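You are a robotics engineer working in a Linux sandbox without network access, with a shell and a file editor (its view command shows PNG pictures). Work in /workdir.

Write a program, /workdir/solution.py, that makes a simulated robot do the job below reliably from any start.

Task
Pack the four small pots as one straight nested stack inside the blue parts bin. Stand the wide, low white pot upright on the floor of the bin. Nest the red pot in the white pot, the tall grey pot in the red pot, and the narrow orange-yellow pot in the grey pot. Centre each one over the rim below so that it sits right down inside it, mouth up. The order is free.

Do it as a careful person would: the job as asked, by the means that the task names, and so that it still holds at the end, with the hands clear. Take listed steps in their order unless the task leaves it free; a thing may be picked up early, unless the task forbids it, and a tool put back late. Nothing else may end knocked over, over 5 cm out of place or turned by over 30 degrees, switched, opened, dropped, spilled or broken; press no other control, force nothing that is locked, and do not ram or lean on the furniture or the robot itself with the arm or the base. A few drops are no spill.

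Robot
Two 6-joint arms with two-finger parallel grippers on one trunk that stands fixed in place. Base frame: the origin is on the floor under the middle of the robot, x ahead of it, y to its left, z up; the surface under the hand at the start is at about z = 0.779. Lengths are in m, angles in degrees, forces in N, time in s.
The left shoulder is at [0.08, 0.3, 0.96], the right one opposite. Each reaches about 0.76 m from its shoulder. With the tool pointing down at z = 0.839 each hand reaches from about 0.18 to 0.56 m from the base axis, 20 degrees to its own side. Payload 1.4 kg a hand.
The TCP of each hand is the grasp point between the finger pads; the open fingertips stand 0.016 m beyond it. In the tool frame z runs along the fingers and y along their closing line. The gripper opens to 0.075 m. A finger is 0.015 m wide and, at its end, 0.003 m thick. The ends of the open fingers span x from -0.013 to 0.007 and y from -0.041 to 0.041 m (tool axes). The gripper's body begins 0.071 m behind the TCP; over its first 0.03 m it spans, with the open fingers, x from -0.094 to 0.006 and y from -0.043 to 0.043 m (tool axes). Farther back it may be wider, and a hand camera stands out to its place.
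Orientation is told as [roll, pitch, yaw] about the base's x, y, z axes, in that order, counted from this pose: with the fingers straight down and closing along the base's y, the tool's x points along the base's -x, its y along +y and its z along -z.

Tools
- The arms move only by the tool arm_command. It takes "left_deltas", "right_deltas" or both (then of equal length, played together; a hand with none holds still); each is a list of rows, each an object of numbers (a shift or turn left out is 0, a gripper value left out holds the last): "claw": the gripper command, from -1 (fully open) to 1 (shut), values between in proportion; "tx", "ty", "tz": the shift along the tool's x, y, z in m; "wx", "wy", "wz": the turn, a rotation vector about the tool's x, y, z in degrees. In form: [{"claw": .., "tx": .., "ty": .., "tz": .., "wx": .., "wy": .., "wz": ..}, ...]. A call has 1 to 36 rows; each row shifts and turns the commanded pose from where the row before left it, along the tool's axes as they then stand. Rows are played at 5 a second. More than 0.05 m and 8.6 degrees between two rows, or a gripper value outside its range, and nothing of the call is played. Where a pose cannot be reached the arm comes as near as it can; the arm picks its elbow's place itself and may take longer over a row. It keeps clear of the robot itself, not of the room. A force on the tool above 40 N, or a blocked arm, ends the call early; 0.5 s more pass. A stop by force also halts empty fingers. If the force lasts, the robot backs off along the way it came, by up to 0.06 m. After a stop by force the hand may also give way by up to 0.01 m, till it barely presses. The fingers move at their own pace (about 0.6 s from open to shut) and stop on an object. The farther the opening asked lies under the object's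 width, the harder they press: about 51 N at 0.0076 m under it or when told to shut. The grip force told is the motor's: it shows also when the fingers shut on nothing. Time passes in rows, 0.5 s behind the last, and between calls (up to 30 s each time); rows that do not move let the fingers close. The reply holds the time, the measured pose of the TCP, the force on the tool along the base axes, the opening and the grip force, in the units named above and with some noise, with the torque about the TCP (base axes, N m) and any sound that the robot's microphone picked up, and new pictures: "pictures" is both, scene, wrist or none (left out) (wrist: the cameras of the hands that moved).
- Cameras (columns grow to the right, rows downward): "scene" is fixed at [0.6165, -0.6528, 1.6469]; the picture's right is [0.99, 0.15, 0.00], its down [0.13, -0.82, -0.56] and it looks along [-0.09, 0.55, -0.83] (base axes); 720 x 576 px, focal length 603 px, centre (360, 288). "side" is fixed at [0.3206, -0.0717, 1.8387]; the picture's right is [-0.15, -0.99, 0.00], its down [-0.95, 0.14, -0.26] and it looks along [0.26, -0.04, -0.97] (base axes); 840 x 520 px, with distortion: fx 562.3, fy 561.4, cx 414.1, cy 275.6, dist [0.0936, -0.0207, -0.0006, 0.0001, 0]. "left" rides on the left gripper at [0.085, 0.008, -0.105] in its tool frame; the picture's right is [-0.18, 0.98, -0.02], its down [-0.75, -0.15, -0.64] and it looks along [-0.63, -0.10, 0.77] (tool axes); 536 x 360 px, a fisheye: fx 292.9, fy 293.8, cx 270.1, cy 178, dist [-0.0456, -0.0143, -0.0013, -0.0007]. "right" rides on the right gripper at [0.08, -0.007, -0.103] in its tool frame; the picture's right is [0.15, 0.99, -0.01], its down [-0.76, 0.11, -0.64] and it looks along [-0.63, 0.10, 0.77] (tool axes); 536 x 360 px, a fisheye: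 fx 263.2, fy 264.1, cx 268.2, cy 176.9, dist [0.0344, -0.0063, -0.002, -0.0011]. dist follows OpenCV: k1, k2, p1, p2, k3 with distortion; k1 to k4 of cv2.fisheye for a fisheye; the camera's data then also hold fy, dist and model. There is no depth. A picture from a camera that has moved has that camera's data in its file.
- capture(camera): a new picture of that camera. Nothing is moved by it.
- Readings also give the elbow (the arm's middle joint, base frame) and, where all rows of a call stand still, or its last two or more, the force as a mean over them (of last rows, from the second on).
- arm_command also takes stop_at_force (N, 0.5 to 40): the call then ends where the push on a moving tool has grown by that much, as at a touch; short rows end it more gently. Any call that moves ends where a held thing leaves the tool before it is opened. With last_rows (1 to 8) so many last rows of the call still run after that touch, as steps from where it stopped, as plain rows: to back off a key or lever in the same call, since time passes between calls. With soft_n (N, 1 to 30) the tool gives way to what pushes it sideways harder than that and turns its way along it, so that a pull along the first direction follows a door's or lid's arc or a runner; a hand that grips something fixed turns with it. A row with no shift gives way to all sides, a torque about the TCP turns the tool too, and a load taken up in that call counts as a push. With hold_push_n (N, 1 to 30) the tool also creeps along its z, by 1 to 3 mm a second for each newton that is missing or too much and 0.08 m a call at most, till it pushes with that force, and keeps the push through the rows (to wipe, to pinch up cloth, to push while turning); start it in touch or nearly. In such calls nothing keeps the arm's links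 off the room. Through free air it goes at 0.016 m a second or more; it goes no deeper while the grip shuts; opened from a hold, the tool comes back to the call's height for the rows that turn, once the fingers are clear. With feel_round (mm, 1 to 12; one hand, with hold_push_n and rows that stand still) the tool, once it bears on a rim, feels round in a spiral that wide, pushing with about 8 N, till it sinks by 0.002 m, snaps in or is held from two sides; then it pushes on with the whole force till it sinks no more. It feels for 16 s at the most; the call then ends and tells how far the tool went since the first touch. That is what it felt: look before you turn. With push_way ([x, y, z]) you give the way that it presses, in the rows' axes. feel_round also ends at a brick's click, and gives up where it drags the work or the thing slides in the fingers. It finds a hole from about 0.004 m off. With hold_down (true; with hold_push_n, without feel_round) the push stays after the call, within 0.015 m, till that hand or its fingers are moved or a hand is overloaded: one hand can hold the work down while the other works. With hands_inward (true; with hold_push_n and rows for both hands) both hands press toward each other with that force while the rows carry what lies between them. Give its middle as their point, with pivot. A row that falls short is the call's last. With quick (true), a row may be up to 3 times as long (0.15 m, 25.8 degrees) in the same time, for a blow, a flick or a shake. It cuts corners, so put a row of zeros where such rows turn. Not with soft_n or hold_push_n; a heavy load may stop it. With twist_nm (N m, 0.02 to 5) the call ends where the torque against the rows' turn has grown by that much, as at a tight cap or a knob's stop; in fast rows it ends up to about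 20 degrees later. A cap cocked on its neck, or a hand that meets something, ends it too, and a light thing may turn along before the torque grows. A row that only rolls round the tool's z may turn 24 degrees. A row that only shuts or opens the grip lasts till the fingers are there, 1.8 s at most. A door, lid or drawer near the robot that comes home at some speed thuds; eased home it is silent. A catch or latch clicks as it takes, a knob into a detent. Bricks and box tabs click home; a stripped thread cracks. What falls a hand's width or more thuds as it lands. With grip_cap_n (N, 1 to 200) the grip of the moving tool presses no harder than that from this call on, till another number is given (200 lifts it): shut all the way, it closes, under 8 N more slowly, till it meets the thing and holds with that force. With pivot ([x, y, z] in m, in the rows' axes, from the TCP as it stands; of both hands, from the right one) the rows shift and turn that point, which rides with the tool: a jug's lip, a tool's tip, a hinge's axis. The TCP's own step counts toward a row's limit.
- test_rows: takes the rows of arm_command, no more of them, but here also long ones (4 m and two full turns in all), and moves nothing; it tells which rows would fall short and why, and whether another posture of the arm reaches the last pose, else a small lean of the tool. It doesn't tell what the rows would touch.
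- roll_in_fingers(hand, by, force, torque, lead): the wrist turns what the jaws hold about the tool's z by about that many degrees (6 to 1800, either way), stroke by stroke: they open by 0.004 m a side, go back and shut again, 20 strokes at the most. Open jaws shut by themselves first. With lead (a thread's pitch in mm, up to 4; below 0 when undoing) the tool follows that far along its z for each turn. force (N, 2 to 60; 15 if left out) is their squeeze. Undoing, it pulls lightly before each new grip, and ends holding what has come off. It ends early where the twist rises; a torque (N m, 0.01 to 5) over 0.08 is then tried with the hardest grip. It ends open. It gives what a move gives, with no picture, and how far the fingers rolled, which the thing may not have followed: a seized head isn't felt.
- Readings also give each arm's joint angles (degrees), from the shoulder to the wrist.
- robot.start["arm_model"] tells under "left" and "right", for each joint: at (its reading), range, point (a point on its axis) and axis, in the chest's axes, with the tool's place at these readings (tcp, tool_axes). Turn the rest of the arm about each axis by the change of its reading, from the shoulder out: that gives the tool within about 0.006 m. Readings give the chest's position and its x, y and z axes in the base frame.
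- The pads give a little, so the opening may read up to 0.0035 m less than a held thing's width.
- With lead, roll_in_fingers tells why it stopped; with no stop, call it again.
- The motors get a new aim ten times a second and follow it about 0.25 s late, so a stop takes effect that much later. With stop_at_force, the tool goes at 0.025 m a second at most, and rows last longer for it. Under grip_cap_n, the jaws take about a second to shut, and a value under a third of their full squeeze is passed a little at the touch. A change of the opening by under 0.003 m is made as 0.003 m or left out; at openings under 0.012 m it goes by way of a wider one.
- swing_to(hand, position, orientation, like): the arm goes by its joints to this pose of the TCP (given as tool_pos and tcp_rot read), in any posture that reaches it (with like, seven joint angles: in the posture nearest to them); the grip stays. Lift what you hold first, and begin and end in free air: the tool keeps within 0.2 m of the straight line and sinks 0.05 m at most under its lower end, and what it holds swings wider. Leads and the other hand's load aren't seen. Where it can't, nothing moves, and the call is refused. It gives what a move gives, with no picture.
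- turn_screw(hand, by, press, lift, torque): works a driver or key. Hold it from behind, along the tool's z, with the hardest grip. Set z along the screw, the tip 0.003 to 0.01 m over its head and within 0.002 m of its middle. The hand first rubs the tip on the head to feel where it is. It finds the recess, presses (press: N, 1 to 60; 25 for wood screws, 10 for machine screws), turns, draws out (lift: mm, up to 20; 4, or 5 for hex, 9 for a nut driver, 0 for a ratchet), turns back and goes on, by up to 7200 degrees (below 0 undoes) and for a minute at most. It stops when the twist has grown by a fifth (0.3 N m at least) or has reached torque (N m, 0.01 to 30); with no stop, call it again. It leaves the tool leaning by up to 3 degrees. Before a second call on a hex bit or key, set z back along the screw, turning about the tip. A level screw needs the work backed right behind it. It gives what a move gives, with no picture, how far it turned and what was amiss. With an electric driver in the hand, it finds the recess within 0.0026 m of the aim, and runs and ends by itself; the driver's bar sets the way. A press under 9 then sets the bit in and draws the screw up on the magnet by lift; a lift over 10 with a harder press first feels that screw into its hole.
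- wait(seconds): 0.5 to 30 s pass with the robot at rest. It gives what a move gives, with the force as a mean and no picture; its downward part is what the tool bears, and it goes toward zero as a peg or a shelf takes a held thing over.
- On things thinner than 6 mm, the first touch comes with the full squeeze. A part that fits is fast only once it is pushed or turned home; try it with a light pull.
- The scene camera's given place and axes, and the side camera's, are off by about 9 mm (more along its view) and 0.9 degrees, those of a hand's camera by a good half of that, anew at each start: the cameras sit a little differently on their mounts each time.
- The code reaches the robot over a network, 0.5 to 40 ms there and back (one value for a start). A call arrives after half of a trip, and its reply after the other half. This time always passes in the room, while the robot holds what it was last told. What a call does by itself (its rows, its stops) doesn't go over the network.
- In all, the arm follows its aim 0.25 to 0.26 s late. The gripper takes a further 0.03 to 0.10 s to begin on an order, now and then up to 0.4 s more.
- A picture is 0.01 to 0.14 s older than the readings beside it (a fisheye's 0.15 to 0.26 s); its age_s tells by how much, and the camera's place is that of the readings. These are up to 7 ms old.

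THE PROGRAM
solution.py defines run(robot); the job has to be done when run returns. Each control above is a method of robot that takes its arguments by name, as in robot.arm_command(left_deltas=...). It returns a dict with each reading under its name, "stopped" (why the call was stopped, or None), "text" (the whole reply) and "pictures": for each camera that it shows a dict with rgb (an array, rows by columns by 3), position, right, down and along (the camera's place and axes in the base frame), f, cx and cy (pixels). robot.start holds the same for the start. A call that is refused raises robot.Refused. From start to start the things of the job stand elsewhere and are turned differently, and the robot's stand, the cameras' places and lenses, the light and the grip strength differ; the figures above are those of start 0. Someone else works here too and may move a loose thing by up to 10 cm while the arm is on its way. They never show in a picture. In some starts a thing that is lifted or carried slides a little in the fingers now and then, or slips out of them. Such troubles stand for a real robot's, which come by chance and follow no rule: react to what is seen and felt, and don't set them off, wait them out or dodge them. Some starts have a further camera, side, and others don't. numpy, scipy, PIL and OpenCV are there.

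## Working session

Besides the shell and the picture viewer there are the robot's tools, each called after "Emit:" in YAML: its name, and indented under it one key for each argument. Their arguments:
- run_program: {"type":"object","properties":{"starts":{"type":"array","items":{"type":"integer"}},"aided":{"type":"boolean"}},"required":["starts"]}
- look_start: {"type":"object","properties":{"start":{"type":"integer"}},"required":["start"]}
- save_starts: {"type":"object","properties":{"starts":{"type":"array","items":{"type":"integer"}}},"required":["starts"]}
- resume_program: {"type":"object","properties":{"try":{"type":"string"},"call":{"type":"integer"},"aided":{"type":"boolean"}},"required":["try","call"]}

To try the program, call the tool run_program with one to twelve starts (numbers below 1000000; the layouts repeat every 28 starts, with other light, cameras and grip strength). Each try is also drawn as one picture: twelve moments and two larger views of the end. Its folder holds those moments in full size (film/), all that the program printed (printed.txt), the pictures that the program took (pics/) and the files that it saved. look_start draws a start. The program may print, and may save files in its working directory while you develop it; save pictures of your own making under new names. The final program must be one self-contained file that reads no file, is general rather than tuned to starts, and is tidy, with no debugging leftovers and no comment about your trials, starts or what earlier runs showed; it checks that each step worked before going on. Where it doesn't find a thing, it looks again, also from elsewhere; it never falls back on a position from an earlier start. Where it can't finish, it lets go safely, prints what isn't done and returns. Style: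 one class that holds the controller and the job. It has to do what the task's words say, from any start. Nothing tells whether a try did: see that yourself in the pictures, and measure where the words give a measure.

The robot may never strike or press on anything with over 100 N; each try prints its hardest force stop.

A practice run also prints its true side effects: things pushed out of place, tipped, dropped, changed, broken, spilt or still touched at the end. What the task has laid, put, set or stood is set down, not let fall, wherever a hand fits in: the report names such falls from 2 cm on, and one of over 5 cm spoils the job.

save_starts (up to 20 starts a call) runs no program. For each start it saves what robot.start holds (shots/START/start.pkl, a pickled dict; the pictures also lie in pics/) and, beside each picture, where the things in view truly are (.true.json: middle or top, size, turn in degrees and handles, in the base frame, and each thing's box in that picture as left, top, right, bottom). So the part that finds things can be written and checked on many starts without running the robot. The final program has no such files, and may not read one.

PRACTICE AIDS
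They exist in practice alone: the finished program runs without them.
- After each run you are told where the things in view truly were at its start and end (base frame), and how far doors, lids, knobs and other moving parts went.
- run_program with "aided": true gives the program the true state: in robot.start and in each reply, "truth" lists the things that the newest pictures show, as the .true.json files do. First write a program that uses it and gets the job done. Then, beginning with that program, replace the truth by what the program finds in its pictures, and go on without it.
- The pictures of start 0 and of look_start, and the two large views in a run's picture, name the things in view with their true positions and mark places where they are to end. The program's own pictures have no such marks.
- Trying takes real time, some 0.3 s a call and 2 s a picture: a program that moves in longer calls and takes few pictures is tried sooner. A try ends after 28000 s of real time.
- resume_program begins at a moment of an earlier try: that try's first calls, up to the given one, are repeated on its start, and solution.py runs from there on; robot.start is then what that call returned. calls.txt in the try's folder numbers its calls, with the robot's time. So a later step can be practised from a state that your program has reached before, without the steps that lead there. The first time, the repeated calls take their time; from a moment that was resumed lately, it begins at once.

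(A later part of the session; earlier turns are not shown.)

Emit:
run_program:
  starts: [7000,7001,7002,7003,7004,7005,7006,7007,7008,7009,7010,7011]

```text
start 7000: the program ran to its end; ended at 273 s after 201 calls; force stops 0; side effects: none; picture: runs/027_start7000/film.png
truly, at the start (base frame, m): oil pot middle [0.509, -0.004, 0.804], turned -132.0 degrees; tote top [0.533, -0.211, 0.783], turned -87.0 degrees; spare pot middle [0.678, -0.433, 0.814], turned 179.0 degrees; brush jar middle [0.741, -0.26, 0.834], turned 27.0 degrees; resin pot middle [0.762, -0.014, 0.819], turned -175.0 degrees; parts bin middle [0.533, -0.211, 0.837], turned -87.0 degrees
truly, at the end (base frame, m): oil pot middle [0.516, -0.211, 0.808], turned -120.0 degrees; spare pot middle [0.516, -0.211, 0.822], turned -133.0 degrees; brush jar middle [0.516, -0.211, 0.865], turned 59.0 degrees; resin pot middle [0.516, -0.211, 0.87], turned 167.0 degrees; parts bin middle [0.533, -0.211, 0.837], turned -87.0 degrees
Setback: the white pot is no longer where it was
The four pots are nested in the bin.

start 7001: the program ran to its end; ended at 374 s after 264 calls; force stops 0; side effects: none; picture: runs/027_start7001/film.png
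truly, at the start (base frame, m): oil pot middle [0.554, 0.092, 0.812], turned -36.0 degrees; tote top [0.559, -0.192, 0.791], turned 108.0 degrees; spare pot middle [0.653, -0.388, 0.822], turned -171.0 degrees; brush jar middle [0.762, -0.301, 0.842], turned -146.0 degrees; resin pot middle [0.768, 0.124, 0.827], turned 71.0 degrees; parts bin middle [0.559, -0.192, 0.847], turned 108.0 degrees
truly, at the end (base frame, m): oil pot middle [0.544, -0.181, 0.816], turned -48.0 degrees; tote top [0.559, -0.192, 0.791], turned 108.0 degrees; spare pot middle [0.544, -0.181, 0.83], turned -134.0 degrees; brush jar middle [0.546, -0.182, 0.872], turned -162.0 degrees; resin pot middle [0.546, -0.182, 0.878], turned 55.0 degrees; parts bin middle [0.559, -0.192, 0.847], turned 108.0 degrees
Setback: the white pot is no longer where it was
Setback: stopped in row 4 (right hand): the held thing left the tool; the commanded pose is now the measured one
The four pots are nested in the bin.

start 7002: the program ran to its end; ended at 228 s after 185 calls; force stops 0; side effects: none; picture: runs/027_start7002/film.png
truly, at the start (base frame, m): oil pot middle [0.351, 0.554, 0.81], turned 125.0 degrees; tote top [0.446, 0.354, 0.789], turned 53.0 degrees; spare pot middle [0.602, 0.231, 0.82], turned -1.0 degrees; brush jar middle [0.705, 0.502, 0.84], turned 87.0 degrees; resin pot middle [0.511, 0.694, 0.825], turned 93.0 degrees; parts bin middle [0.446, 0.354, 0.844], turned 53.0 degrees
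truly, at the end (base frame, m): oil pot middle [0.457, 0.342, 0.814], turned 120.0 degrees; spare pot middle [0.457, 0.342, 0.828], turned -1.0 degrees; brush jar middle [0.459, 0.342, 0.871], turned 84.0 degrees; resin pot middle [0.459, 0.342, 0.876], turned 50.0 degrees; parts bin middle [0.446, 0.354, 0.844], turned 53.0 degrees
The four pots are nested in the bin.

start 7003: the program ran to its end; ended at 226 s after 183 calls; force stops 0; side effects: none; picture: runs/027_start7003/film.png
truly, at the start (base frame, m): oil pot middle [0.508, 0.528, 0.798], turned -147.0 degrees; tote top [0.435, 0.27, 0.776], turned -99.0 degrees; spare pot middle [0.587, 0.0, 0.808], turned -53.0 degrees; brush jar middle [0.734, 0.053, 0.828], turned -99.0 degrees; resin pot middle [0.633, 0.525, 0.813], turned -161.0 degrees; parts bin middle [0.435, 0.27, 0.831], turned -99.0 degrees
truly, at the end (base frame, m): oil pot middle [0.412, 0.269, 0.802], turned -127.0 degrees; spare pot middle [0.412, 0.269, 0.815], turned -11.0 degrees; brush jar middle [0.414, 0.269, 0.858], turned -74.0 degrees; resin pot middle [0.414, 0.269, 0.863], turned 177.0 degrees; parts bin middle [0.435, 0.27, 0.831], turned -99.0 degrees
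The four pots are nested in the bin.

start 7004: the program ran to its end; ended at 333 s after 261 calls; force stops 0; side effects: none; picture: runs/027_start7004/film.png
truly, at the start (base frame, m): oil pot middle [0.626, 0.318, 0.81], turned -144.0 degrees; tote top [0.589, -0.043, 0.788], turned 136.0 degrees; spare pot middle [0.618, -0.325, 0.82], turned -18.0 degrees; brush jar middle [0.777, -0.242, 0.839], turned -95.0 degrees; resin pot middle [0.818, 0.212, 0.824], turned -155.0 degrees; parts bin middle [0.589, -0.043, 0.844], turned 136.0 degrees
truly, at the end (base frame, m): oil pot middle [0.569, -0.077, 0.814], turned 165.0 degrees; tote top [0.586, -0.041, 0.788], turned 136.0 degrees; spare pot middle [0.569, -0.077, 0.827], turned 25.0 degrees; brush jar middle [0.569, -0.076, 0.87], turned -85.0 degrees; resin pot middle [0.569, -0.076, 0.875], turned -158.0 degrees; parts bin middle [0.586, -0.041, 0.844], turned 136.0 degrees
The four pots are nested in the bin.

start 7005: the program ran to its end; ended at 311 s after 252 calls; force stops 0; side effects: none; picture: runs/027_start7005/film.png
truly, at the start (base frame, m): oil pot middle [0.488, 0.384, 0.799], turned -9.0 degrees; tote top [0.633, 0.117, 0.777], turned 3.0 degrees; spare pot middle [0.561, -0.107, 0.809], turned -132.0 degrees; brush jar middle [0.696, -0.102, 0.829], turned -32.0 degrees; resin pot middle [0.623, 0.284, 0.814], turned -95.0 degrees
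truly, at the end (base frame, m): oil pot middle [0.642, 0.11, 0.803], turned -21.0 degrees; spare pot middle [0.642, 0.11, 0.817], turned -114.0 degrees; brush jar middle [0.643, 0.11, 0.859], turned -11.0 degrees; resin pot middle [0.643, 0.11, 0.864], turned -47.0 degrees; parts bin middle [0.633, 0.117, 0.832], turned 3.0 degrees
Setback: the white pot is no longer where it was
The four pots are nested in the bin.

start 7006: the program ran to its end; ended at 221 s after 183 calls; force stops 0; side effects: none; picture: runs/027_start7006/film.png
truly, at the start (base frame, m): oil pot middle [0.326, 0.573, 0.806], turned 87.0 degrees; tote top [0.498, 0.309, 0.785], turned 50.0 degrees; spare pot middle [0.715, 0.169, 0.816], turned 84.0 degrees; brush jar middle [0.684, 0.515, 0.836], turned 45.0 degrees; resin pot middle [0.402, 0.694, 0.821], turned 164.0 degrees; parts bin middle [0.498, 0.309, 0.838], turned 50.0 degrees
truly, at the end (base frame, m): oil pot middle [0.507, 0.299, 0.81], turned 73.0 degrees; spare pot middle [0.507, 0.3, 0.824], turned 96.0 degrees; brush jar middle [0.509, 0.3, 0.867], turned 53.0 degrees; resin pot middle [0.509, 0.3, 0.873], turned 125.0 degrees; parts bin middle [0.498, 0.309, 0.838], turned 50.0 degrees
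The four pots are nested in the bin.

start 7007: the program ran to its end; ended at 258 s after 219 calls; force stops 0; side effects: none; picture: runs/027_start7007/film.png
truly, at the start (base frame, m): oil pot middle [0.138, 0.827, 0.801], turned 116.0 degrees; tote top [0.316, 0.492, 0.78], turned -59.0 degrees; spare pot middle [0.594, 0.337, 0.811], turned -169.0 degrees; brush jar middle [0.556, 0.561, 0.831], turned 84.0 degrees; resin pot middle [0.225, 0.767, 0.816], turned -3.0 degrees; parts bin middle [0.316, 0.492, 0.831], turned -59.0 degrees
truly, at the end (base frame, m): oil pot middle [0.299, 0.484, 0.805], turned 117.0 degrees; spare pot middle [0.299, 0.484, 0.819], turned -105.0 degrees; brush jar middle [0.3, 0.486, 0.861], turned 88.0 degrees; resin pot middle [0.3, 0.486, 0.867], turned -20.0 degrees; parts bin middle [0.316, 0.492, 0.831], turned -59.0 degrees
The four pots are nested in the bin.

start 7008: the program ran to its end; ended at 237 s after 191 calls; force stops 0; side effects: none; picture: runs/027_start7008/film.png
truly, at the start (base frame, m): oil pot middle [0.314, 0.113, 0.795], turned -21.0 degrees; tote top [0.498, -0.092, 0.774], turned -30.0 degrees; spare pot middle [0.683, -0.145, 0.805], turned 69.0 degrees; brush jar middle [0.714, 0.07, 0.825], turned 141.0 degrees; resin pot middle [0.518, 0.187, 0.81], turned -28.0 degrees; parts bin middle [0.498, -0.092, 0.826], turned -30.0 degrees
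truly, at the end (base frame, m): oil pot middle [0.485, -0.106, 0.799], turned -84.0 degrees; spare pot middle [0.485, -0.105, 0.813], turned 65.0 degrees; brush jar middle [0.486, -0.106, 0.856], turned 95.0 degrees; resin pot middle [0.486, -0.106, 0.861], turned -49.0 degrees; parts bin middle [0.498, -0.092, 0.826], turned -30.0 degrees
The four pots are nested in the bin.

start 7009: the program ran to its end; ended at 301 s after 241 calls; force stops 0; side effects: none; picture: runs/027_start7009/film.png
truly, at the start (base frame, m): oil pot middle [0.662, -0.308, 0.814], turned 138.0 degrees; tote top [0.502, -0.436, 0.793], turned 102.0 degrees; spare pot middle [0.308, -0.716, 0.824], turned 123.0 degrees; brush jar middle [0.474, -0.754, 0.844], turned 123.0 degrees; resin pot middle [0.699, -0.537, 0.829], turned 150.0 degrees; parts bin middle [0.502, -0.436, 0.849], turned 102.0 degrees
truly, at the end (base frame, m): oil pot middle [0.516, -0.432, 0.818], turned 91.0 degrees; spare pot middle [0.517, -0.432, 0.832], turned 141.0 degrees; brush jar middle [0.518, -0.432, 0.875], turned 136.0 degrees; resin pot middle [0.518, -0.432, 0.88], turned 173.0 degrees; parts bin middle [0.502, -0.436, 0.849], turned 102.0 degrees
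Setback: the grey pot is no longer where it was
The four pots are nested in the bin.

start 7010: the program ran to its end; ended at 293 s after 227 calls; force stops 0; side effects: none; picture: runs/027_start7010/film.png
truly, at the start (base frame, m): oil pot middle [0.475, 0.513, 0.803], turned -51.0 degrees; tote top [0.544, 0.318, 0.781], turned 97.0 degrees; spare pot middle [0.465, -0.143, 0.813], turned 2.0 degrees; brush jar middle [0.71, -0.076, 0.832], turned 43.0 degrees; resin pot middle [0.642, 0.49, 0.817], turned -167.0 degrees; parts bin middle [0.544, 0.318, 0.833], turned 97.0 degrees
truly, at the end (base frame, m): oil pot middle [0.56, 0.318, 0.806], turned -135.0 degrees; spare pot middle [0.56, 0.318, 0.82], turned 14.0 degrees; brush jar middle [0.559, 0.318, 0.863], turned 84.0 degrees; resin pot middle [0.559, 0.318, 0.868], turned -169.0 degrees; parts bin middle [0.544, 0.318, 0.833], turned 97.0 degrees
Setback: the red pot is no longer where it was
The four pots are nested in the bin.

start 7011: the program ran to its end; ended at 293 s after 231 calls; force stops 0; side effects: none; picture: runs/027_start7011/film.png
truly, at the start (base frame, m): oil pot middle [0.586, 0.171, 0.799], turned 146.0 degrees; tote top [0.582, -0.017, 0.777], turned -76.0 degrees; spare pot middle [0.601, -0.165, 0.809], turned -149.0 degrees; brush jar middle [0.733, -0.327, 0.828], turned -53.0 degrees; resin pot middle [0.723, 0.256, 0.813], turned 103.0 degrees; parts bin middle [0.582, -0.017, 0.832], turned -76.0 degrees
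truly, at the end (base frame, m): oil pot middle [0.561, -0.024, 0.803], turned 133.0 degrees; tote top [0.582, -0.017, 0.777], turned -76.0 degrees; spare pot middle [0.561, -0.024, 0.816], turned -124.0 degrees; brush jar middle [0.562, -0.023, 0.858], turned 4.0 degrees; resin pot middle [0.562, -0.023, 0.864], turned 113.0 degrees; parts bin middle [0.582, -0.017, 0.832], turned -76.0 degrees
The four pots are nested in the bin.
```

```bash
cd /workdir; cp solution.py /tmp/final_v1.py; ls runs | tail -3
```

```text
027_start7009
027_start7010
027_start7011
```

View /workdir/runs/027_start7001/film.png

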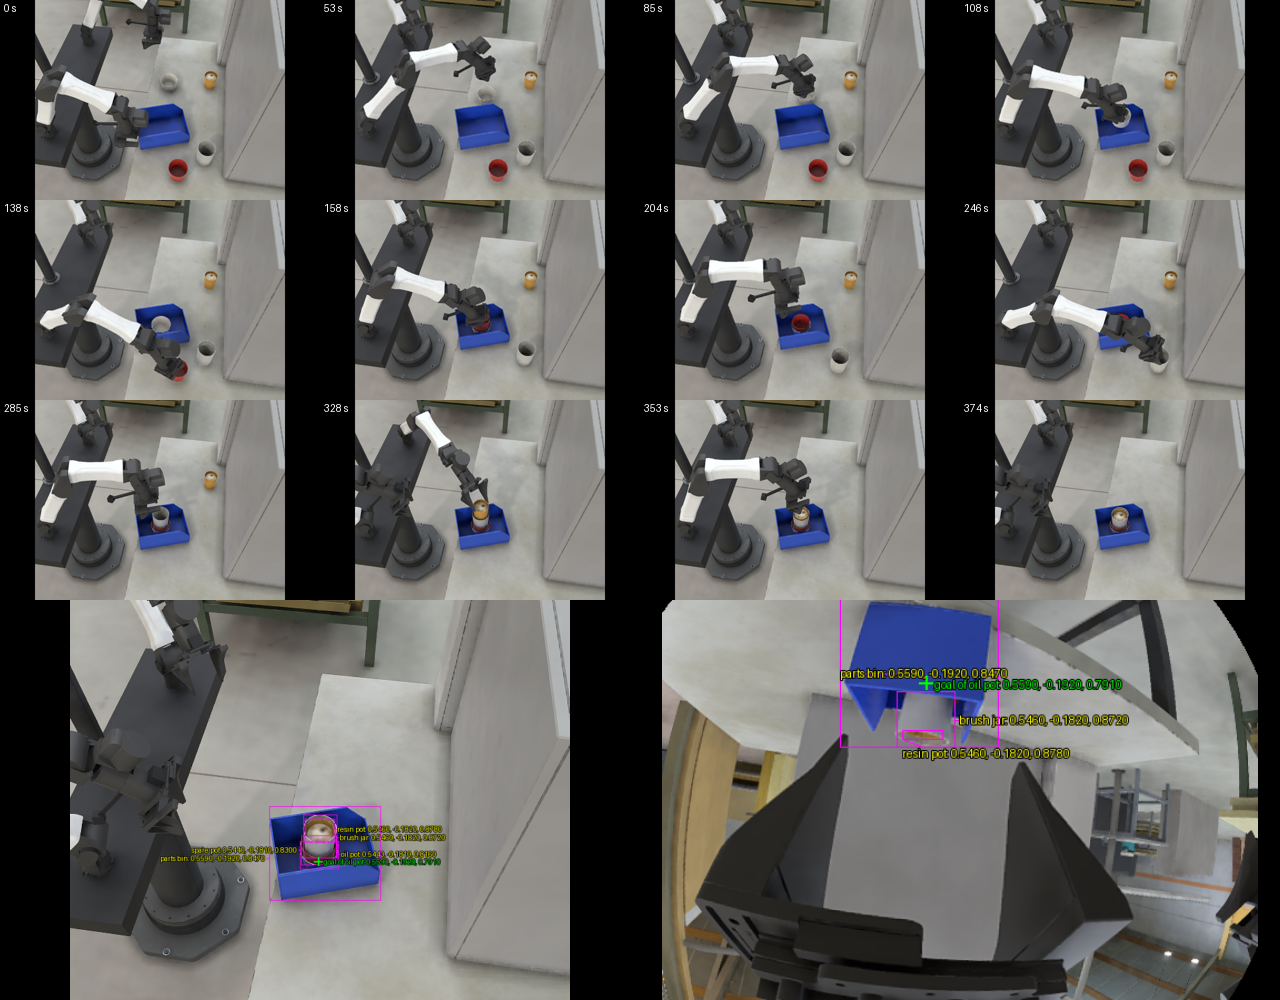

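Emit:
run_program:
  starts: [7012,7013,7014,7015,7016,7017,7018,7019,7020,7021,7022,7023]

```text
start 7012: the program ran to its end; ended at 268 s after 224 calls; force stops 0; side effects: none; picture: runs/028_start7012/film.png
truly, at the start (base frame, m): oil pot middle [0.672, -0.199, 0.808], turned 74.0 degrees; tote top [0.546, -0.425, 0.786], turned 155.0 degrees; spare pot middle [0.423, -0.601, 0.818], turned 54.0 degrees; brush jar middle [0.468, -0.681, 0.838], turned -83.0 degrees; resin pot middle [0.76, -0.337, 0.823], turned -48.0 degrees; parts bin middle [0.546, -0.425, 0.838], turned 155.0 degrees
truly, at the end (base frame, m): oil pot middle [0.545, -0.423, 0.811], turned -8.0 degrees; spare pot middle [0.545, -0.423, 0.825], turned 85.0 degrees; brush jar middle [0.545, -0.424, 0.868], turned -60.0 degrees; resin pot middle [0.544, -0.424, 0.873], turned -23.0 degrees; parts bin middle [0.546, -0.425, 0.838], turned 155.0 degrees
Setback: the red pot is no longer where it was
The four pots are nested in the bin.

start 7013: the program ran to its end; ended at 261 s after 206 calls; force stops 0; side effects: none; picture: runs/028_start7013/film.png
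truly, at the start (base frame, m): oil pot middle [0.574, 0.157, 0.799], turned -84.0 degrees; tote top [0.591, -0.108, 0.777], turned 60.0 degrees; spare pot middle [0.549, -0.427, 0.809], turned -24.0 degrees; brush jar middle [0.742, -0.389, 0.828], turned 71.0 degrees; resin pot middle [0.757, 0.069, 0.813], turned 11.0 degrees; parts bin middle [0.591, -0.108, 0.831], turned 60.0 degrees
truly, at the end (base frame, m): oil pot middle [0.579, -0.094, 0.802], turned -95.0 degrees; spare pot middle [0.579, -0.094, 0.816], turned 51.0 degrees; brush jar middle [0.579, -0.093, 0.859], turned 107.0 degrees; resin pot middle [0.578, -0.093, 0.864], turned -2.0 degrees; parts bin middle [0.591, -0.108, 0.831], turned 60.0 degrees
Setback: the red pot is no longer where it was
The four pots are nested in the bin.

start 7014: the program ran to its end; ended at 271 s after 216 calls; force stops 0; side effects: none; picture: runs/028_start7014/film.png
truly, at the start (base frame, m): oil pot middle [0.793, 0.059, 0.796], turned 107.0 degrees; tote top [0.586, -0.007, 0.774], turned -103.0 degrees; spare pot middle [0.457, -0.269, 0.806], turned 31.0 degrees; brush jar middle [0.54, -0.358, 0.826], turned -11.0 degrees; resin pot middle [0.712, -0.146, 0.811], turned 101.0 degrees; parts bin middle [0.586, -0.007, 0.829], turned -103.0 degrees
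truly, at the end (base frame, m): oil pot middle [0.554, 0.002, 0.8], turned 120.0 degrees; tote top [0.587, -0.007, 0.775], turned -103.0 degrees; spare pot middle [0.554, 0.002, 0.814], turned 67.0 degrees; brush jar middle [0.554, 0.0, 0.856], turned 24.0 degrees; resin pot middle [0.554, 0.0, 0.861], turned 98.0 degrees; parts bin middle [0.587, -0.007, 0.829], turned -103.0 degrees
The four pots are nested in the bin.

start 7015: the program ran to its end; ended at 242 s after 205 calls; force stops 0; side effects: none; picture: runs/028_start7015/film.png
truly, at the start (base frame, m): oil pot middle [0.506, 0.245, 0.811], turned -137.0 degrees; tote top [0.724, 0.061, 0.79], turned 81.0 degrees; spare pot middle [0.599, -0.136, 0.821], turned 37.0 degrees; brush jar middle [0.773, -0.256, 0.841], turned 112.0 degrees; resin pot middle [0.679, 0.294, 0.826], turned 12.0 degrees; parts bin middle [0.724, 0.061, 0.845], turned 81.0 degrees
truly, at the end (base frame, m): oil pot middle [0.682, 0.056, 0.815], turned -125.0 degrees; spare pot middle [0.682, 0.056, 0.829], turned 62.0 degrees; brush jar middle [0.683, 0.057, 0.872], turned 136.0 degrees; resin pot middle [0.683, 0.057, 0.877], turned -9.0 degrees
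The four pots are nested in the bin.

start 7016: the program ran to its end; ended at 345 s after 245 calls; force stops 0; side effects: none; picture: runs/028_start7016/film.png
truly, at the start (base frame, m): oil pot middle [0.689, 0.126, 0.807], turned 43.0 degrees; tote top [0.622, -0.168, 0.786], turned 59.0 degrees; spare pot middle [0.527, -0.392, 0.817], turned -127.0 degrees; brush jar middle [0.664, -0.335, 0.837], turned 40.0 degrees; resin pot middle [0.808, 0.108, 0.822], turned 50.0 degrees; parts bin middle [0.622, -0.168, 0.838], turned 59.0 degrees
truly, at the end (base frame, m): oil pot middle [0.636, -0.152, 0.811], turned 38.0 degrees; spare pot middle [0.636, -0.152, 0.825], turned -81.0 degrees; brush jar middle [0.634, -0.15, 0.867], turned 59.0 degrees; resin pot middle [0.634, -0.15, 0.873], turned 24.0 degrees; parts bin middle [0.622, -0.168, 0.838], turned 59.0 degrees
Setback: the white pot is no longer where it was
The four pots are nested in the bin.

start 7017: the program ran to its end; ended at 274 s after 224 calls; force stops 0; side effects: none; picture: runs/028_start7017/film.png
truly, at the start (base frame, m): oil pot middle [0.572, 0.023, 0.805], turned 13.0 degrees; tote top [0.379, -0.236, 0.784], turned -143.0 degrees; spare pot middle [0.482, -0.477, 0.815], turned -23.0 degrees; brush jar middle [0.572, -0.303, 0.835], turned 171.0 degrees; resin pot middle [0.634, -0.194, 0.82], turned 75.0 degrees; parts bin middle [0.379, -0.236, 0.84], turned -143.0 degrees
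truly, at the end (base frame, m): oil pot middle [0.361, -0.219, 0.809], turned -31.0 degrees; spare pot middle [0.361, -0.219, 0.823], turned 13.0 degrees; brush jar middle [0.363, -0.218, 0.866], turned -155.0 degrees; resin pot middle [0.363, -0.218, 0.871], turned 96.0 degrees; parts bin middle [0.379, -0.236, 0.84], turned -143.0 degrees
Setback: the fingers did not get round the orange pot
The four pots are nested in the bin.

start 7018: the program ran to its end; ended at 230 s after 185 calls; force stops 0; side effects: none; picture: runs/028_start7018/film.png
truly, at the start (base frame, m): oil pot middle [0.633, -0.02, 0.8], turned -171.0 degrees; tote top [0.467, -0.298, 0.779], turned 87.0 degrees; spare pot middle [0.416, -0.539, 0.81], turned 99.0 degrees; brush jar middle [0.588, -0.598, 0.83], turned 74.0 degrees; resin pot middle [0.7, -0.188, 0.815], turned 157.0 degrees; parts bin middle [0.467, -0.298, 0.833], turned 87.0 degrees
truly, at the end (base frame, m): oil pot middle [0.477, -0.302, 0.804], turned -163.0 degrees; spare pot middle [0.477, -0.302, 0.818], turned 172.0 degrees; brush jar middle [0.476, -0.302, 0.861], turned 98.0 degrees; resin pot middle [0.476, -0.302, 0.866], turned 171.0 degrees; parts bin middle [0.467, -0.298, 0.833], turned 87.0 degrees
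The four pots are nested in the bin.

start 7019: the program ran to its end; ended at 233 s after 185 calls; force stops 0; side effects: none; picture: runs/028_start7019/film.png
truly, at the start (base frame, m): oil pot middle [0.624, 0.271, 0.8], turned 12.0 degrees; tote top [0.535, -0.083, 0.779], turned -8.0 degrees; spare pot middle [0.624, -0.414, 0.81], turned -18.0 degrees; brush jar middle [0.719, -0.122, 0.83], turned 177.0 degrees; resin pot middle [0.734, -0.011, 0.815], turned 25.0 degrees; parts bin middle [0.535, -0.083, 0.835], turned -8.0 degrees
truly, at the end (base frame, m): oil pot middle [0.533, -0.101, 0.804], turned -21.0 degrees; spare pot middle [0.533, -0.101, 0.818], turned 23.0 degrees; brush jar middle [0.533, -0.101, 0.86], turned 153.0 degrees; resin pot middle [0.533, -0.1, 0.866], turned 7.0 degrees; parts bin middle [0.535, -0.083, 0.835], turned -8.0 degrees
The four pots are nested in the bin.

start 7020: the program ran to its end; ended at 366 s after 305 calls; force stops 0; side effects: oil pot was let fall 2 cm into its place; picture: runs/028_start7020/film.png
truly, at the start (base frame, m): oil pot middle [0.563, 0.282, 0.81], turned -160.0 degrees; tote top [0.747, 0.054, 0.789], turned 20.0 degrees; spare pot middle [0.612, -0.303, 0.82], turned -126.0 degrees; brush jar middle [0.683, -0.153, 0.84], turned -178.0 degrees; resin pot middle [0.748, 0.259, 0.825], turned 110.0 degrees
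truly, at the end (base frame, m): oil pot middle [0.722, 0.058, 0.814], turned -177.0 degrees; tote top [0.748, 0.054, 0.789], turned 20.0 degrees; spare pot middle [0.722, 0.058, 0.828], turned -92.0 degrees; brush jar middle [0.723, 0.058, 0.871], turned -158.0 degrees; resin pot middle [0.724, 0.058, 0.876], turned 93.0 degrees
Setback: stopped in row 8 (left hand): the held thing left the tool; the commanded pose is now the measured one
The four pots are nested in the bin.

start 7021: the program ran to its end; ended at 275 s after 197 calls; force stops 0; side effects: none; picture: runs/028_start7021/film.png
truly, at the start (base frame, m): oil pot middle [0.704, 0.337, 0.805], turned -39.0 degrees; tote top [0.549, -0.007, 0.784], turned -11.0 degrees; spare pot middle [0.75, -0.283, 0.815], turned -135.0 degrees; brush jar middle [0.763, -0.159, 0.835], turned 95.0 degrees; resin pot middle [0.791, 0.198, 0.82], turned 5.0 degrees; parts bin middle [0.549, -0.007, 0.837], turned -11.0 degrees
truly, at the end (base frame, m): oil pot middle [0.553, -0.038, 0.809], turned -93.0 degrees; spare pot middle [0.553, -0.038, 0.823], turned -98.0 degrees; brush jar middle [0.554, -0.037, 0.866], turned 96.0 degrees; resin pot middle [0.554, -0.037, 0.871], turned -15.0 degrees; parts bin middle [0.549, -0.007, 0.837], turned -11.0 degrees
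Setback: the white pot is no longer where it was
The four pots are nested in the bin.

start 7022: the program ran to its end; ended at 218 s after 179 calls; force stops 0; side effects: none; picture: runs/028_start7022/film.png
truly, at the start (base frame, m): oil pot middle [0.361, 0.737, 0.81], turned 164.0 degrees; tote top [0.49, 0.432, 0.789], turned 39.0 degrees; spare pot middle [0.563, 0.205, 0.82], turned 102.0 degrees; brush jar middle [0.686, 0.448, 0.84], turned 54.0 degrees; resin pot middle [0.566, 0.653, 0.825], turned -60.0 degrees; parts bin middle [0.49, 0.432, 0.844], turned 39.0 degrees
truly, at the end (base frame, m): oil pot middle [0.5, 0.418, 0.814], turned 114.0 degrees; spare pot middle [0.5, 0.418, 0.828], turned 128.0 degrees; brush jar middle [0.499, 0.419, 0.871], turned 45.0 degrees; resin pot middle [0.499, 0.419, 0.876], turned -64.0 degrees; parts bin middle [0.49, 0.432, 0.844], turned 39.0 degrees
The four pots are nested in the bin.

start 7023: the program ran to its end; ended at 218 s after 189 calls; force stops 0; side effects: none; picture: runs/028_start7023/film.png
truly, at the start (base frame, m): oil pot middle [0.619, -0.325, 0.81], turned 137.0 degrees; tote top [0.371, -0.47, 0.789], turned 150.0 degrees; spare pot middle [0.27, -0.662, 0.82], turned 67.0 degrees; brush jar middle [0.437, -0.686, 0.84], turned 95.0 degrees; resin pot middle [0.687, -0.425, 0.825], turned 48.0 degrees; parts bin middle [0.371, -0.47, 0.843], turned 150.0 degrees
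truly, at the end (base frame, m): oil pot middle [0.358, -0.463, 0.814], turned 72.0 degrees; spare pot middle [0.358, -0.463, 0.828], turned 117.0 degrees; brush jar middle [0.358, -0.462, 0.87], turned 108.0 degrees; resin pot middle [0.358, -0.462, 0.876], turned 33.0 degrees; parts bin middle [0.371, -0.471, 0.843], turned 150.0 degrees
Setback: stopped in row 4 (right hand): the held thing left the tool; the commanded pose is now the measured one
The four pots are nested in the bin.
```

Emit:
run_program:
  starts: [7024,7025,7026,7027,7028,7032,7042,7043,7044,7048,7052,7054]

```text
start 7024: the program ran to its end; ended at 301 s after 227 calls; force stops 0; side effects: none; picture: runs/029_start7024/film.png
truly, at the start (base frame, m): oil pot middle [0.588, 0.357, 0.813], turned -10.0 degrees; tote top [0.578, 0.019, 0.791], turned -95.0 degrees; spare pot middle [0.521, -0.165, 0.823], turned -130.0 degrees; brush jar middle [0.752, -0.093, 0.843], turned 101.0 degrees; resin pot middle [0.815, 0.155, 0.828], turned -76.0 degrees; parts bin middle [0.578, 0.019, 0.847], turned -95.0 degrees
truly, at the end (base frame, m): oil pot middle [0.56, 0.022, 0.817], turned -56.0 degrees; spare pot middle [0.56, 0.022, 0.831], turned -110.0 degrees; brush jar middle [0.56, 0.022, 0.873], turned 123.0 degrees; resin pot middle [0.56, 0.022, 0.879], turned -92.0 degrees; parts bin middle [0.578, 0.019, 0.847], turned -95.0 degrees
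Setback: the white pot is no longer where it was
The four pots are nested in the bin.

start 7025: the program ran to its end; ended at 227 s after 189 calls; force stops 0; side effects: none; picture: runs/029_start7025/film.png
truly, at the start (base frame, m): oil pot middle [0.197, 0.743, 0.813], turned 51.0 degrees; tote top [0.398, 0.483, 0.792], turned 108.0 degrees; spare pot middle [0.484, 0.26, 0.823], turned -13.0 degrees; brush jar middle [0.686, 0.439, 0.843], turned -43.0 degrees; resin pot middle [0.336, 0.774, 0.828], turned -170.0 degrees; parts bin middle [0.398, 0.483, 0.844], turned 108.0 degrees
truly, at the end (base frame, m): oil pot middle [0.414, 0.482, 0.817], turned 72.0 degrees; tote top [0.398, 0.483, 0.792], turned 108.0 degrees; spare pot middle [0.414, 0.482, 0.831], turned 59.0 degrees; brush jar middle [0.414, 0.482, 0.873], turned -36.0 degrees; resin pot middle [0.415, 0.483, 0.879], turned 145.0 degrees; parts bin middle [0.398, 0.483, 0.844], turned 108.0 degrees
The four pots are nested in the bin.

start 7026: the program ran to its end; ended at 337 s after 243 calls; force stops 0; side effects: none; picture: runs/029_start7026/film.png
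truly, at the start (base frame, m): oil pot middle [0.58, 0.171, 0.812], turned 166.0 degrees; tote top [0.549, -0.166, 0.791], turned 120.0 degrees; spare pot middle [0.606, -0.535, 0.822], turned -22.0 degrees; brush jar middle [0.769, -0.289, 0.842], turned 113.0 degrees; resin pot middle [0.767, -0.017, 0.827], turned 135.0 degrees; parts bin middle [0.549, -0.166, 0.846], turned 120.0 degrees
truly, at the end (base frame, m): oil pot middle [0.566, -0.163, 0.816], turned 98.0 degrees; spare pot middle [0.566, -0.163, 0.83], turned -13.0 degrees; brush jar middle [0.566, -0.163, 0.873], turned 76.0 degrees; resin pot middle [0.566, -0.163, 0.878], turned 112.0 degrees; parts bin middle [0.549, -0.166, 0.846], turned 120.0 degrees
The four pots are nested in the bin.

start 7027: the program ran to its end; ended at 238 s after 185 calls; force stops 0; side effects: none; picture: runs/029_start7027/film.png
truly, at the start (base frame, m): oil pot middle [0.613, 0.186, 0.803], turned 77.0 degrees; tote top [0.615, 0.003, 0.782], turned -70.0 degrees; spare pot middle [0.658, -0.278, 0.813], turned -138.0 degrees; brush jar middle [0.772, -0.164, 0.833], turned 164.0 degrees; resin pot middle [0.807, 0.306, 0.818], turned -45.0 degrees; parts bin middle [0.615, 0.003, 0.835], turned -70.0 degrees
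truly, at the end (base frame, m): oil pot middle [0.597, -0.007, 0.807], turned 67.0 degrees; spare pot middle [0.597, -0.007, 0.821], turned -88.0 degrees; brush jar middle [0.598, -0.005, 0.863], turned 174.0 degrees; resin pot middle [0.598, -0.005, 0.868], turned -80.0 degrees
The four pots are nested in the bin.

start 7028: the program ran to its end; ended at 235 s after 190 calls; force stops 0; side effects: none; picture: runs/029_start7028/film.png
truly, at the start (base frame, m): oil pot middle [0.509, -0.004, 0.804], turned -132.0 degrees; tote top [0.533, -0.211, 0.783], turned -87.0 degrees; spare pot middle [0.678, -0.433, 0.814], turned 179.0 degrees; brush jar middle [0.741, -0.26, 0.834], turned 27.0 degrees; resin pot middle [0.762, -0.014, 0.819], turned -175.0 degrees; parts bin middle [0.533, -0.211, 0.837], turned -87.0 degrees
truly, at the end (base frame, m): oil pot middle [0.512, -0.212, 0.808], turned -116.0 degrees; spare pot middle [0.512, -0.212, 0.822], turned -132.0 degrees; brush jar middle [0.513, -0.211, 0.865], turned 66.0 degrees; resin pot middle [0.513, -0.211, 0.87], turned 172.0 degrees; parts bin middle [0.533, -0.211, 0.837], turned -87.0 degrees
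The four pots are nested in the bin.

start 7032: the program ran to its end; ended at 339 s after 264 calls; force stops 0; side effects: none; picture: runs/029_start7032/film.png
truly, at the start (base frame, m): oil pot middle [0.626, 0.318, 0.81], turned -144.0 degrees; tote top [0.589, -0.043, 0.788], turned 136.0 degrees; spare pot middle [0.618, -0.325, 0.82], turned -18.0 degrees; brush jar middle [0.777, -0.242, 0.839], turned -95.0 degrees; resin pot middle [0.818, 0.212, 0.824], turned -155.0 degrees; parts bin middle [0.589, -0.043, 0.844], turned 136.0 degrees
truly, at the end (base frame, m): oil pot middle [0.574, -0.08, 0.814], turned 157.0 degrees; spare pot middle [0.574, -0.08, 0.827], turned 20.0 degrees; brush jar middle [0.573, -0.079, 0.87], turned -86.0 degrees; resin pot middle [0.573, -0.079, 0.875], turned -160.0 degrees; parts bin middle [0.589, -0.043, 0.844], turned 136.0 degrees
Setback: the red pot is no longer where it was
The four pots are nested in the bin.

start 7042: the program ran to its end; ended at 293 s after 220 calls; force stops 0; side effects: none; picture: runs/029_start7042/film.png
truly, at the start (base frame, m): oil pot middle [0.793, 0.059, 0.796], turned 107.0 degrees; tote top [0.586, -0.007, 0.774], turned -103.0 degrees; spare pot middle [0.457, -0.269, 0.806], turned 31.0 degrees; brush jar middle [0.54, -0.358, 0.826], turned -11.0 degrees; resin pot middle [0.712, -0.146, 0.811], turned 101.0 degrees; parts bin middle [0.586, -0.007, 0.829], turned -103.0 degrees
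truly, at the end (base frame, m): oil pot middle [0.55, 0.006, 0.8], turned 119.0 degrees; spare pot middle [0.55, 0.006, 0.814], turned 72.0 degrees; brush jar middle [0.551, 0.005, 0.856], turned 36.0 degrees; resin pot middle [0.551, 0.005, 0.862], turned 107.0 degrees; parts bin middle [0.586, -0.007, 0.829], turned -103.0 degrees
The four pots are nested in the bin.

start 7043: the program ran to its end; ended at 280 s after 224 calls; force stops 0; side effects: none; picture: runs/029_start7043/film.png
truly, at the start (base frame, m): oil pot middle [0.506, 0.245, 0.811], turned -137.0 degrees; tote top [0.724, 0.061, 0.79], turned 81.0 degrees; spare pot middle [0.599, -0.136, 0.821], turned 37.0 degrees; brush jar middle [0.773, -0.256, 0.841], turned 112.0 degrees; resin pot middle [0.679, 0.294, 0.826], turned 12.0 degrees; parts bin middle [0.724, 0.061, 0.845], turned 81.0 degrees
truly, at the end (base frame, m): oil pot middle [0.683, 0.052, 0.815], turned -134.0 degrees; spare pot middle [0.683, 0.052, 0.829], turned 31.0 degrees; brush jar middle [0.683, 0.053, 0.872], turned 144.0 degrees; resin pot middle [0.683, 0.053, 0.877], turned 1.0 degrees
Setback: the fingers did not get round the red pot
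The four pots are nested in the bin.

start 7044: the program ran to its end; ended at 378 s after 267 calls; force stops 0; side effects: none; picture: runs/029_start7044/film.png
truly, at the start (base frame, m): oil pot middle [0.689, 0.126, 0.807], turned 43.0 degrees; tote top [0.622, -0.168, 0.786], turned 59.0 degrees; spare pot middle [0.527, -0.392, 0.817], turned -127.0 degrees; brush jar middle [0.664, -0.335, 0.837], turned 40.0 degrees; resin pot middle [0.808, 0.108, 0.822], turned 50.0 degrees; parts bin middle [0.622, -0.168, 0.838], turned 59.0 degrees
truly, at the end (base frame, m): oil pot middle [0.623, -0.167, 0.811], turned 3.0 degrees; spare pot middle [0.623, -0.167, 0.825], turned -94.0 degrees; brush jar middle [0.623, -0.168, 0.868], turned 61.0 degrees; resin pot middle [0.623, -0.167, 0.873], turned 25.0 degrees; parts bin middle [0.622, -0.168, 0.838], turned 59.0 degrees
Setback: the white pot is no longer where it was
The four pots are nested in the bin.

start 7048: the program ran to its end; ended at 318 s after 265 calls; force stops 0; side effects: none; picture: runs/029_start7048/film.png
truly, at the start (base frame, m): oil pot middle [0.563, 0.282, 0.81], turned -160.0 degrees; tote top [0.747, 0.054, 0.789], turned 20.0 degrees; spare pot middle [0.612, -0.303, 0.82], turned -126.0 degrees; brush jar middle [0.683, -0.153, 0.84], turned -178.0 degrees; resin pot middle [0.748, 0.259, 0.825], turned 110.0 degrees
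truly, at the end (base frame, m): oil pot middle [0.726, 0.047, 0.814], turned 162.0 degrees; spare pot middle [0.726, 0.047, 0.828], turned -79.0 degrees; brush jar middle [0.726, 0.046, 0.871], turned -133.0 degrees; resin pot middle [0.726, 0.046, 0.876], turned 84.0 degrees
The four pots are nested in the bin.

start 7052: the program ran to its end; ended at 292 s after 231 calls; force stops 0; side effects: none; picture: runs/029_start7052/film.png
truly, at the start (base frame, m): oil pot middle [0.588, 0.357, 0.813], turned -10.0 degrees; tote top [0.578, 0.019, 0.791], turned -95.0 degrees; spare pot middle [0.521, -0.165, 0.823], turned -130.0 degrees; brush jar middle [0.752, -0.093, 0.843], turned 101.0 degrees; resin pot middle [0.815, 0.155, 0.828], turned -76.0 degrees; parts bin middle [0.578, 0.019, 0.847], turned -95.0 degrees
truly, at the end (base frame, m): oil pot middle [0.557, 0.021, 0.817], turned -68.0 degrees; spare pot middle [0.557, 0.021, 0.831], turned -107.0 degrees; brush jar middle [0.557, 0.023, 0.873], turned 120.0 degrees; resin pot middle [0.557, 0.023, 0.879], turned -96.0 degrees; parts bin middle [0.578, 0.019, 0.847], turned -95.0 degrees
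The four pots are nested in the bin.

start 7054: the program ran to its end; ended at 301 s after 222 calls; force stops 0; side effects: none; picture: runs/029_start7054/film.png
truly, at the start (base frame, m): oil pot middle [0.58, 0.171, 0.812], turned 166.0 degrees; tote top [0.549, -0.166, 0.791], turned 120.0 degrees; spare pot middle [0.606, -0.535, 0.822], turned -22.0 degrees; brush jar middle [0.769, -0.289, 0.842], turned 113.0 degrees; resin pot middle [0.767, -0.017, 0.827], turned 135.0 degrees; parts bin middle [0.549, -0.166, 0.846], turned 120.0 degrees
truly, at the end (base frame, m): oil pot middle [0.545, -0.178, 0.816], turned 132.0 degrees; spare pot middle [0.545, -0.178, 0.83], turned 29.0 degrees; brush jar middle [0.546, -0.178, 0.872], turned 123.0 degrees; resin pot middle [0.546, -0.178, 0.878], turned 120.0 degrees; parts bin middle [0.548, -0.165, 0.846], turned 120.0 degrees
The four pots are nested in the bin.
```

```bash
cd /workdir && cmp solution.py runs/029_start7054/solution.py && cmp solution.py runs/027_start7000/solution.py && echo same && python3 - <<'EOF'
import ast,collections,re
s=open('solution.py').read(); t=ast.parse(s); c=collections.Counter(re.findall(r'\w+',s))
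names=[n.name for n in ast.walk(t) if isinstance(n,(ast.FunctionDef,ast.ClassDef))]+[a.asname or a.name for n in ast.walk(t) if isinstance(n,(ast.Import,ast.ImportFrom)) for a in n.names]+[n.id for n in ast.walk(t) if isinstance(n,ast.Name) and isinstance(n.ctx,ast.Store)]
print('unused',{n for n in names if c[n]<2},'classes',[n.name for n in t.body if isinstance(n,ast.ClassDef)])
EOF
grep -n '#' solution.py | grep -v -- '-----'; grep -n -i -e truth -e 'open(' -e pickle -e DEV solution.py; tail -32 solution.py
```

```text
same
unused {'__init__'} classes ['PotPacker']
23:# The arm: link lengths, the TCP from the wrist's centre, and each joint's lag by friction.
33:# How far the tool may lie from where the joint model puts it.
36:# The +y finger in tool axes, y counted from its pad: its outline as the hand's camera
37:# sees it, and the corners of its solid.
45:# The middle of each hand camera's housing, in tool axes.
49:# Nominal shapes; the size of each thing is measured as a scale on them.
50:# Pots, from the outermost inward: rim radius, foot radius, height.
53:# The bin: half width, half length, height, height of the low front, length of the slope.
55:# What each pot stands in, and how high over the foot of that its floor or taper stops it.
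57:# The depth of the bench in front of the cabinet that stands on it.
61:# The planner's costs: of setting a pot down for a new grasp, of a grasp at full stretch,
62:# and of what is not worth trying.
65:# Heights of a pot over its place: above the first it has stuck; up to the second it may be let go.
423:            # The flatter the hand, the higher its camera keeps it; fingers far short of the middle squeeze the pot out.
480:            # The joints' errors turn the tool by degrees but shift it by millimetres only.
619:        # All edges of a fit share the errors of the picture and of the thing's shape.
1138:        # For the height, each camera may be a little off in its own way.
1142:        # The white pot stands flat, and so does the red one once it is down.
1250:        # Only a narrow band of a stuck pot is bare: too wide a grip has caught the pot around it.
1428:                # Pots that are not found may lie on their sides, or be in the stack after all.
        for hand in HANDS:
            self.glide(hand, shifted(self.tool(hand), 0.09 * UP), 0.03)
            self.follow(hand, [FOLDED])

    def retire(self):
        for hand in HANDS:
            self.fold(hand, self.pose("bin")[:3, 3] if "bin" in self.things else self.arms[hand].base + [1, 0, 0])

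    def attempt(self, action):
        """Carry out an action; a setback ends it and is printed."""
        try:
            action()
        except (RuntimeError, ValueError, self.robot.Refused) as setback:
            print(f"Setback: {setback}")

    def run(self):
        self.attempt(self.begin)
        for _ in range(24):
            self.attempt(self.step)
            for remedy in (self.break_off, self.break_off, self.break_off, self.let_go):
                if self.move:
                    self.attempt(remedy)
            if self.nested == len(POTS) or self.move:
                break
        if not self.move:
            self.attempt(self.retire)
        left = ", ".join(list(POTS)[self.nested:])
        print(f"Not done: pots not nested in the bin: {left}." if left else "The four pots are nested in the bin.")


def run(robot):
    PotPacker(robot).run()
```

View /workdir/runs/028_start7020/film.png

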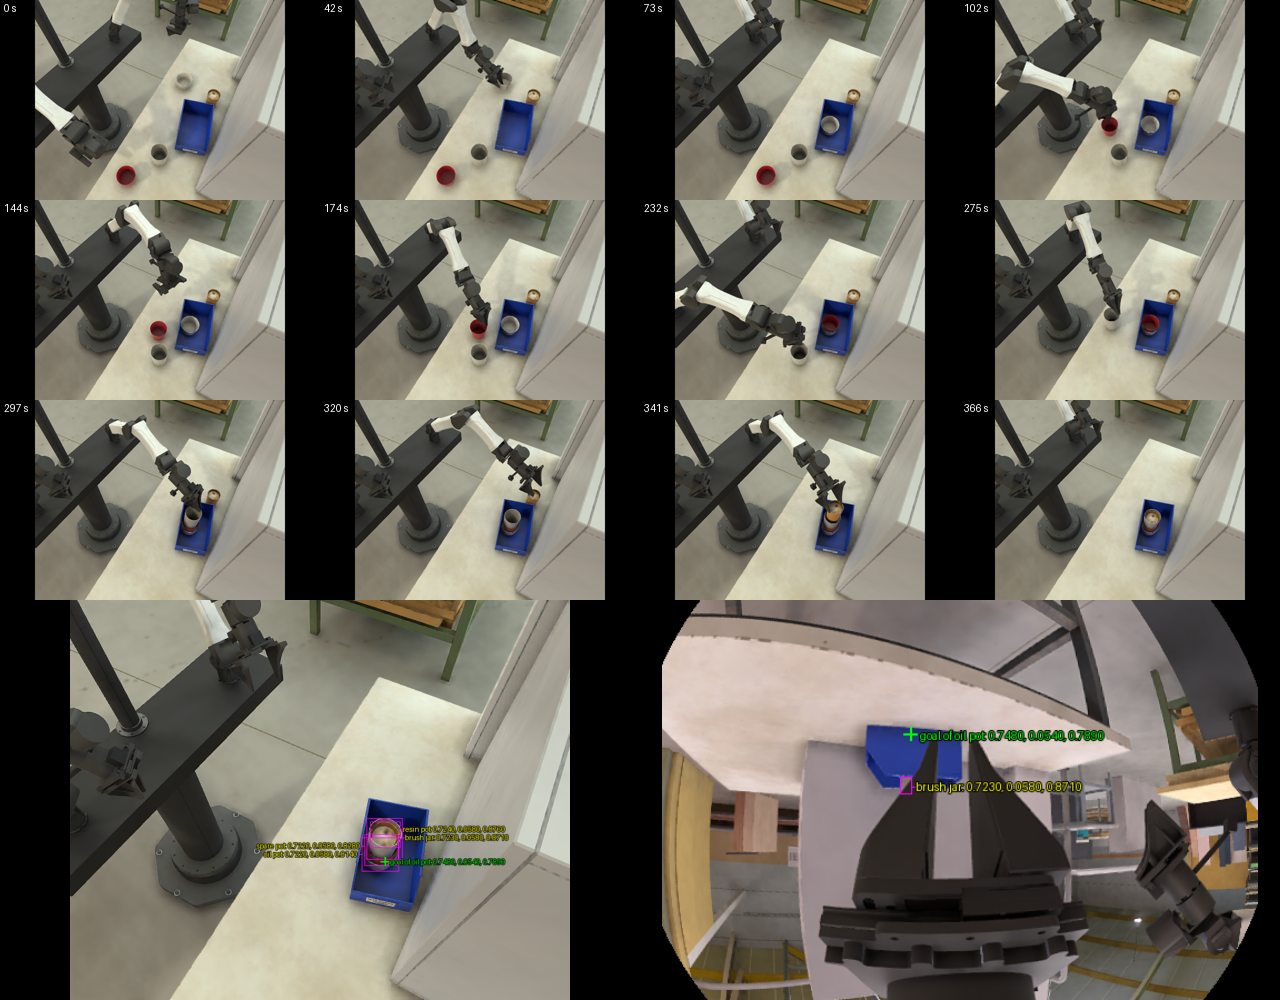

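View /workdir/runs/028_start7023/film.png

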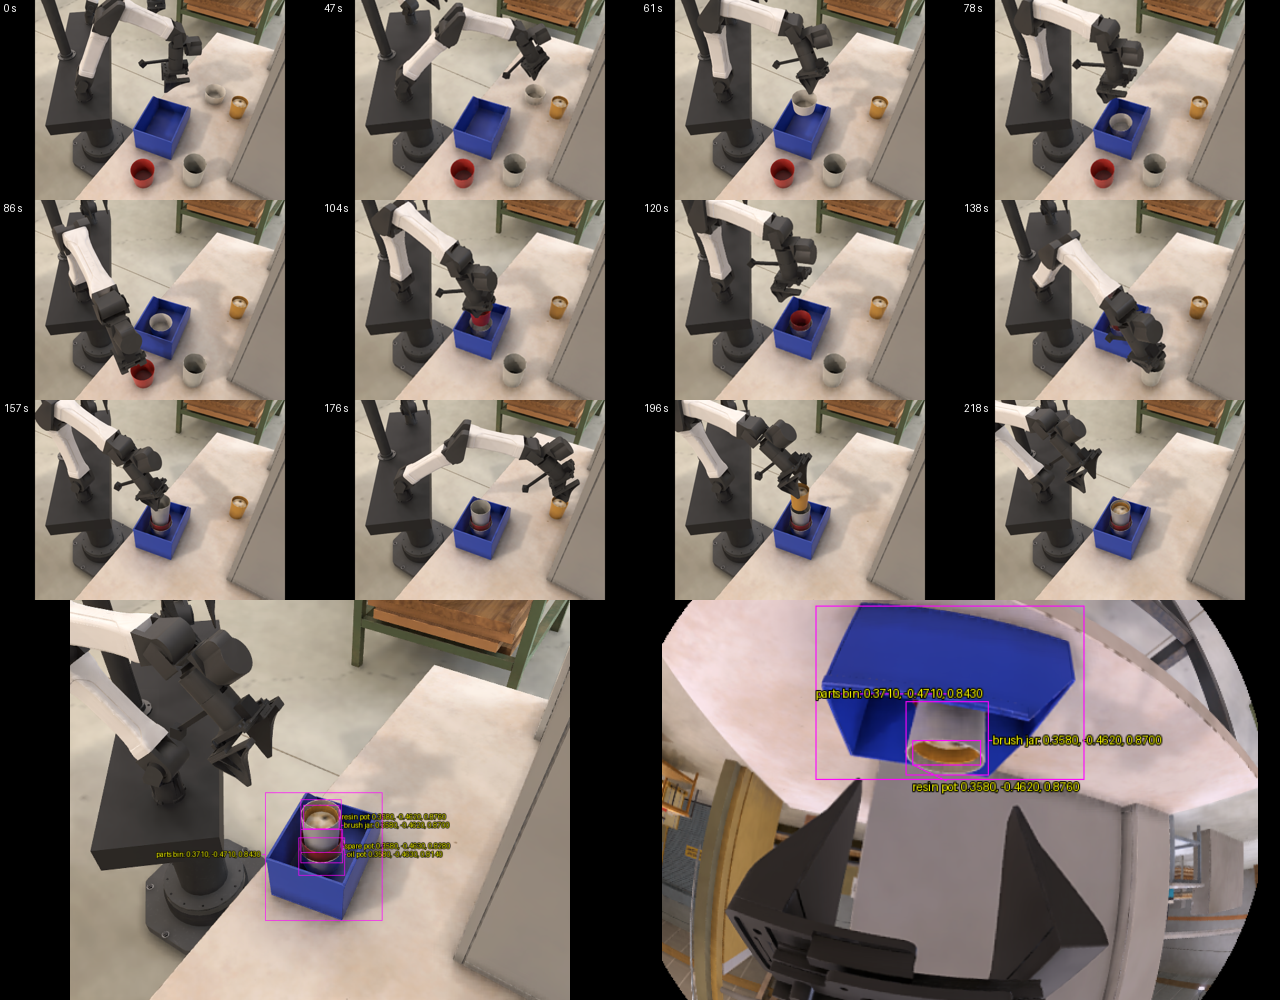

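```bash
cd /workdir && for r in 027_start7001 028_start7020 028_start7023; do echo $r; grep -m1 -B9 wait runs/$r/calls.txt | tr '\n' ';'; echo; done; cat runs/02[789]_*/printed.txt | cut -c1-42 | sort | uniq -c
```

```text
027_start7001
122 189.0 s arm_command;123 190.1 s arm_command;124 191.7 s arm_command;125 193.0 s arm_command;126 193.0 s capture;127 193.1 s capture;128 193.2 s capture;129 196.1 s arm_command;130 197.2 s arm_command;131 198.2 s wait;
028_start7020
89 129.4 s arm_command;90 130.6 s arm_command;91 132.1 s arm_command;92 133.4 s arm_command;93 133.4 s capture;94 133.5 s capture;95 133.6 s capture;96 136.8 s arm_command;97 137.9 s arm_command;98 138.9 s wait;
028_start7023
24 60.5 s arm_command;25 60.5 s capture;26 60.5 s capture;27 60.7 s capture;28 62.6 s arm_command;29 64.3 s arm_command;30 66.0 s arm_command;31 67.0 s arm_command;32 68.1 s arm_command;33 69.1 s wait;
      2 Setback: stopped in row 4 (right hand): th
      1 Setback: stopped in row 8 (left hand): the
      2 Setback: the fingers did not get round the
      1 Setback: the grey pot is no longer where i
      4 Setback: the red pot is no longer where it
      7 Setback: the white pot is no longer where 
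     36 The four pots are nested in the bin.
```

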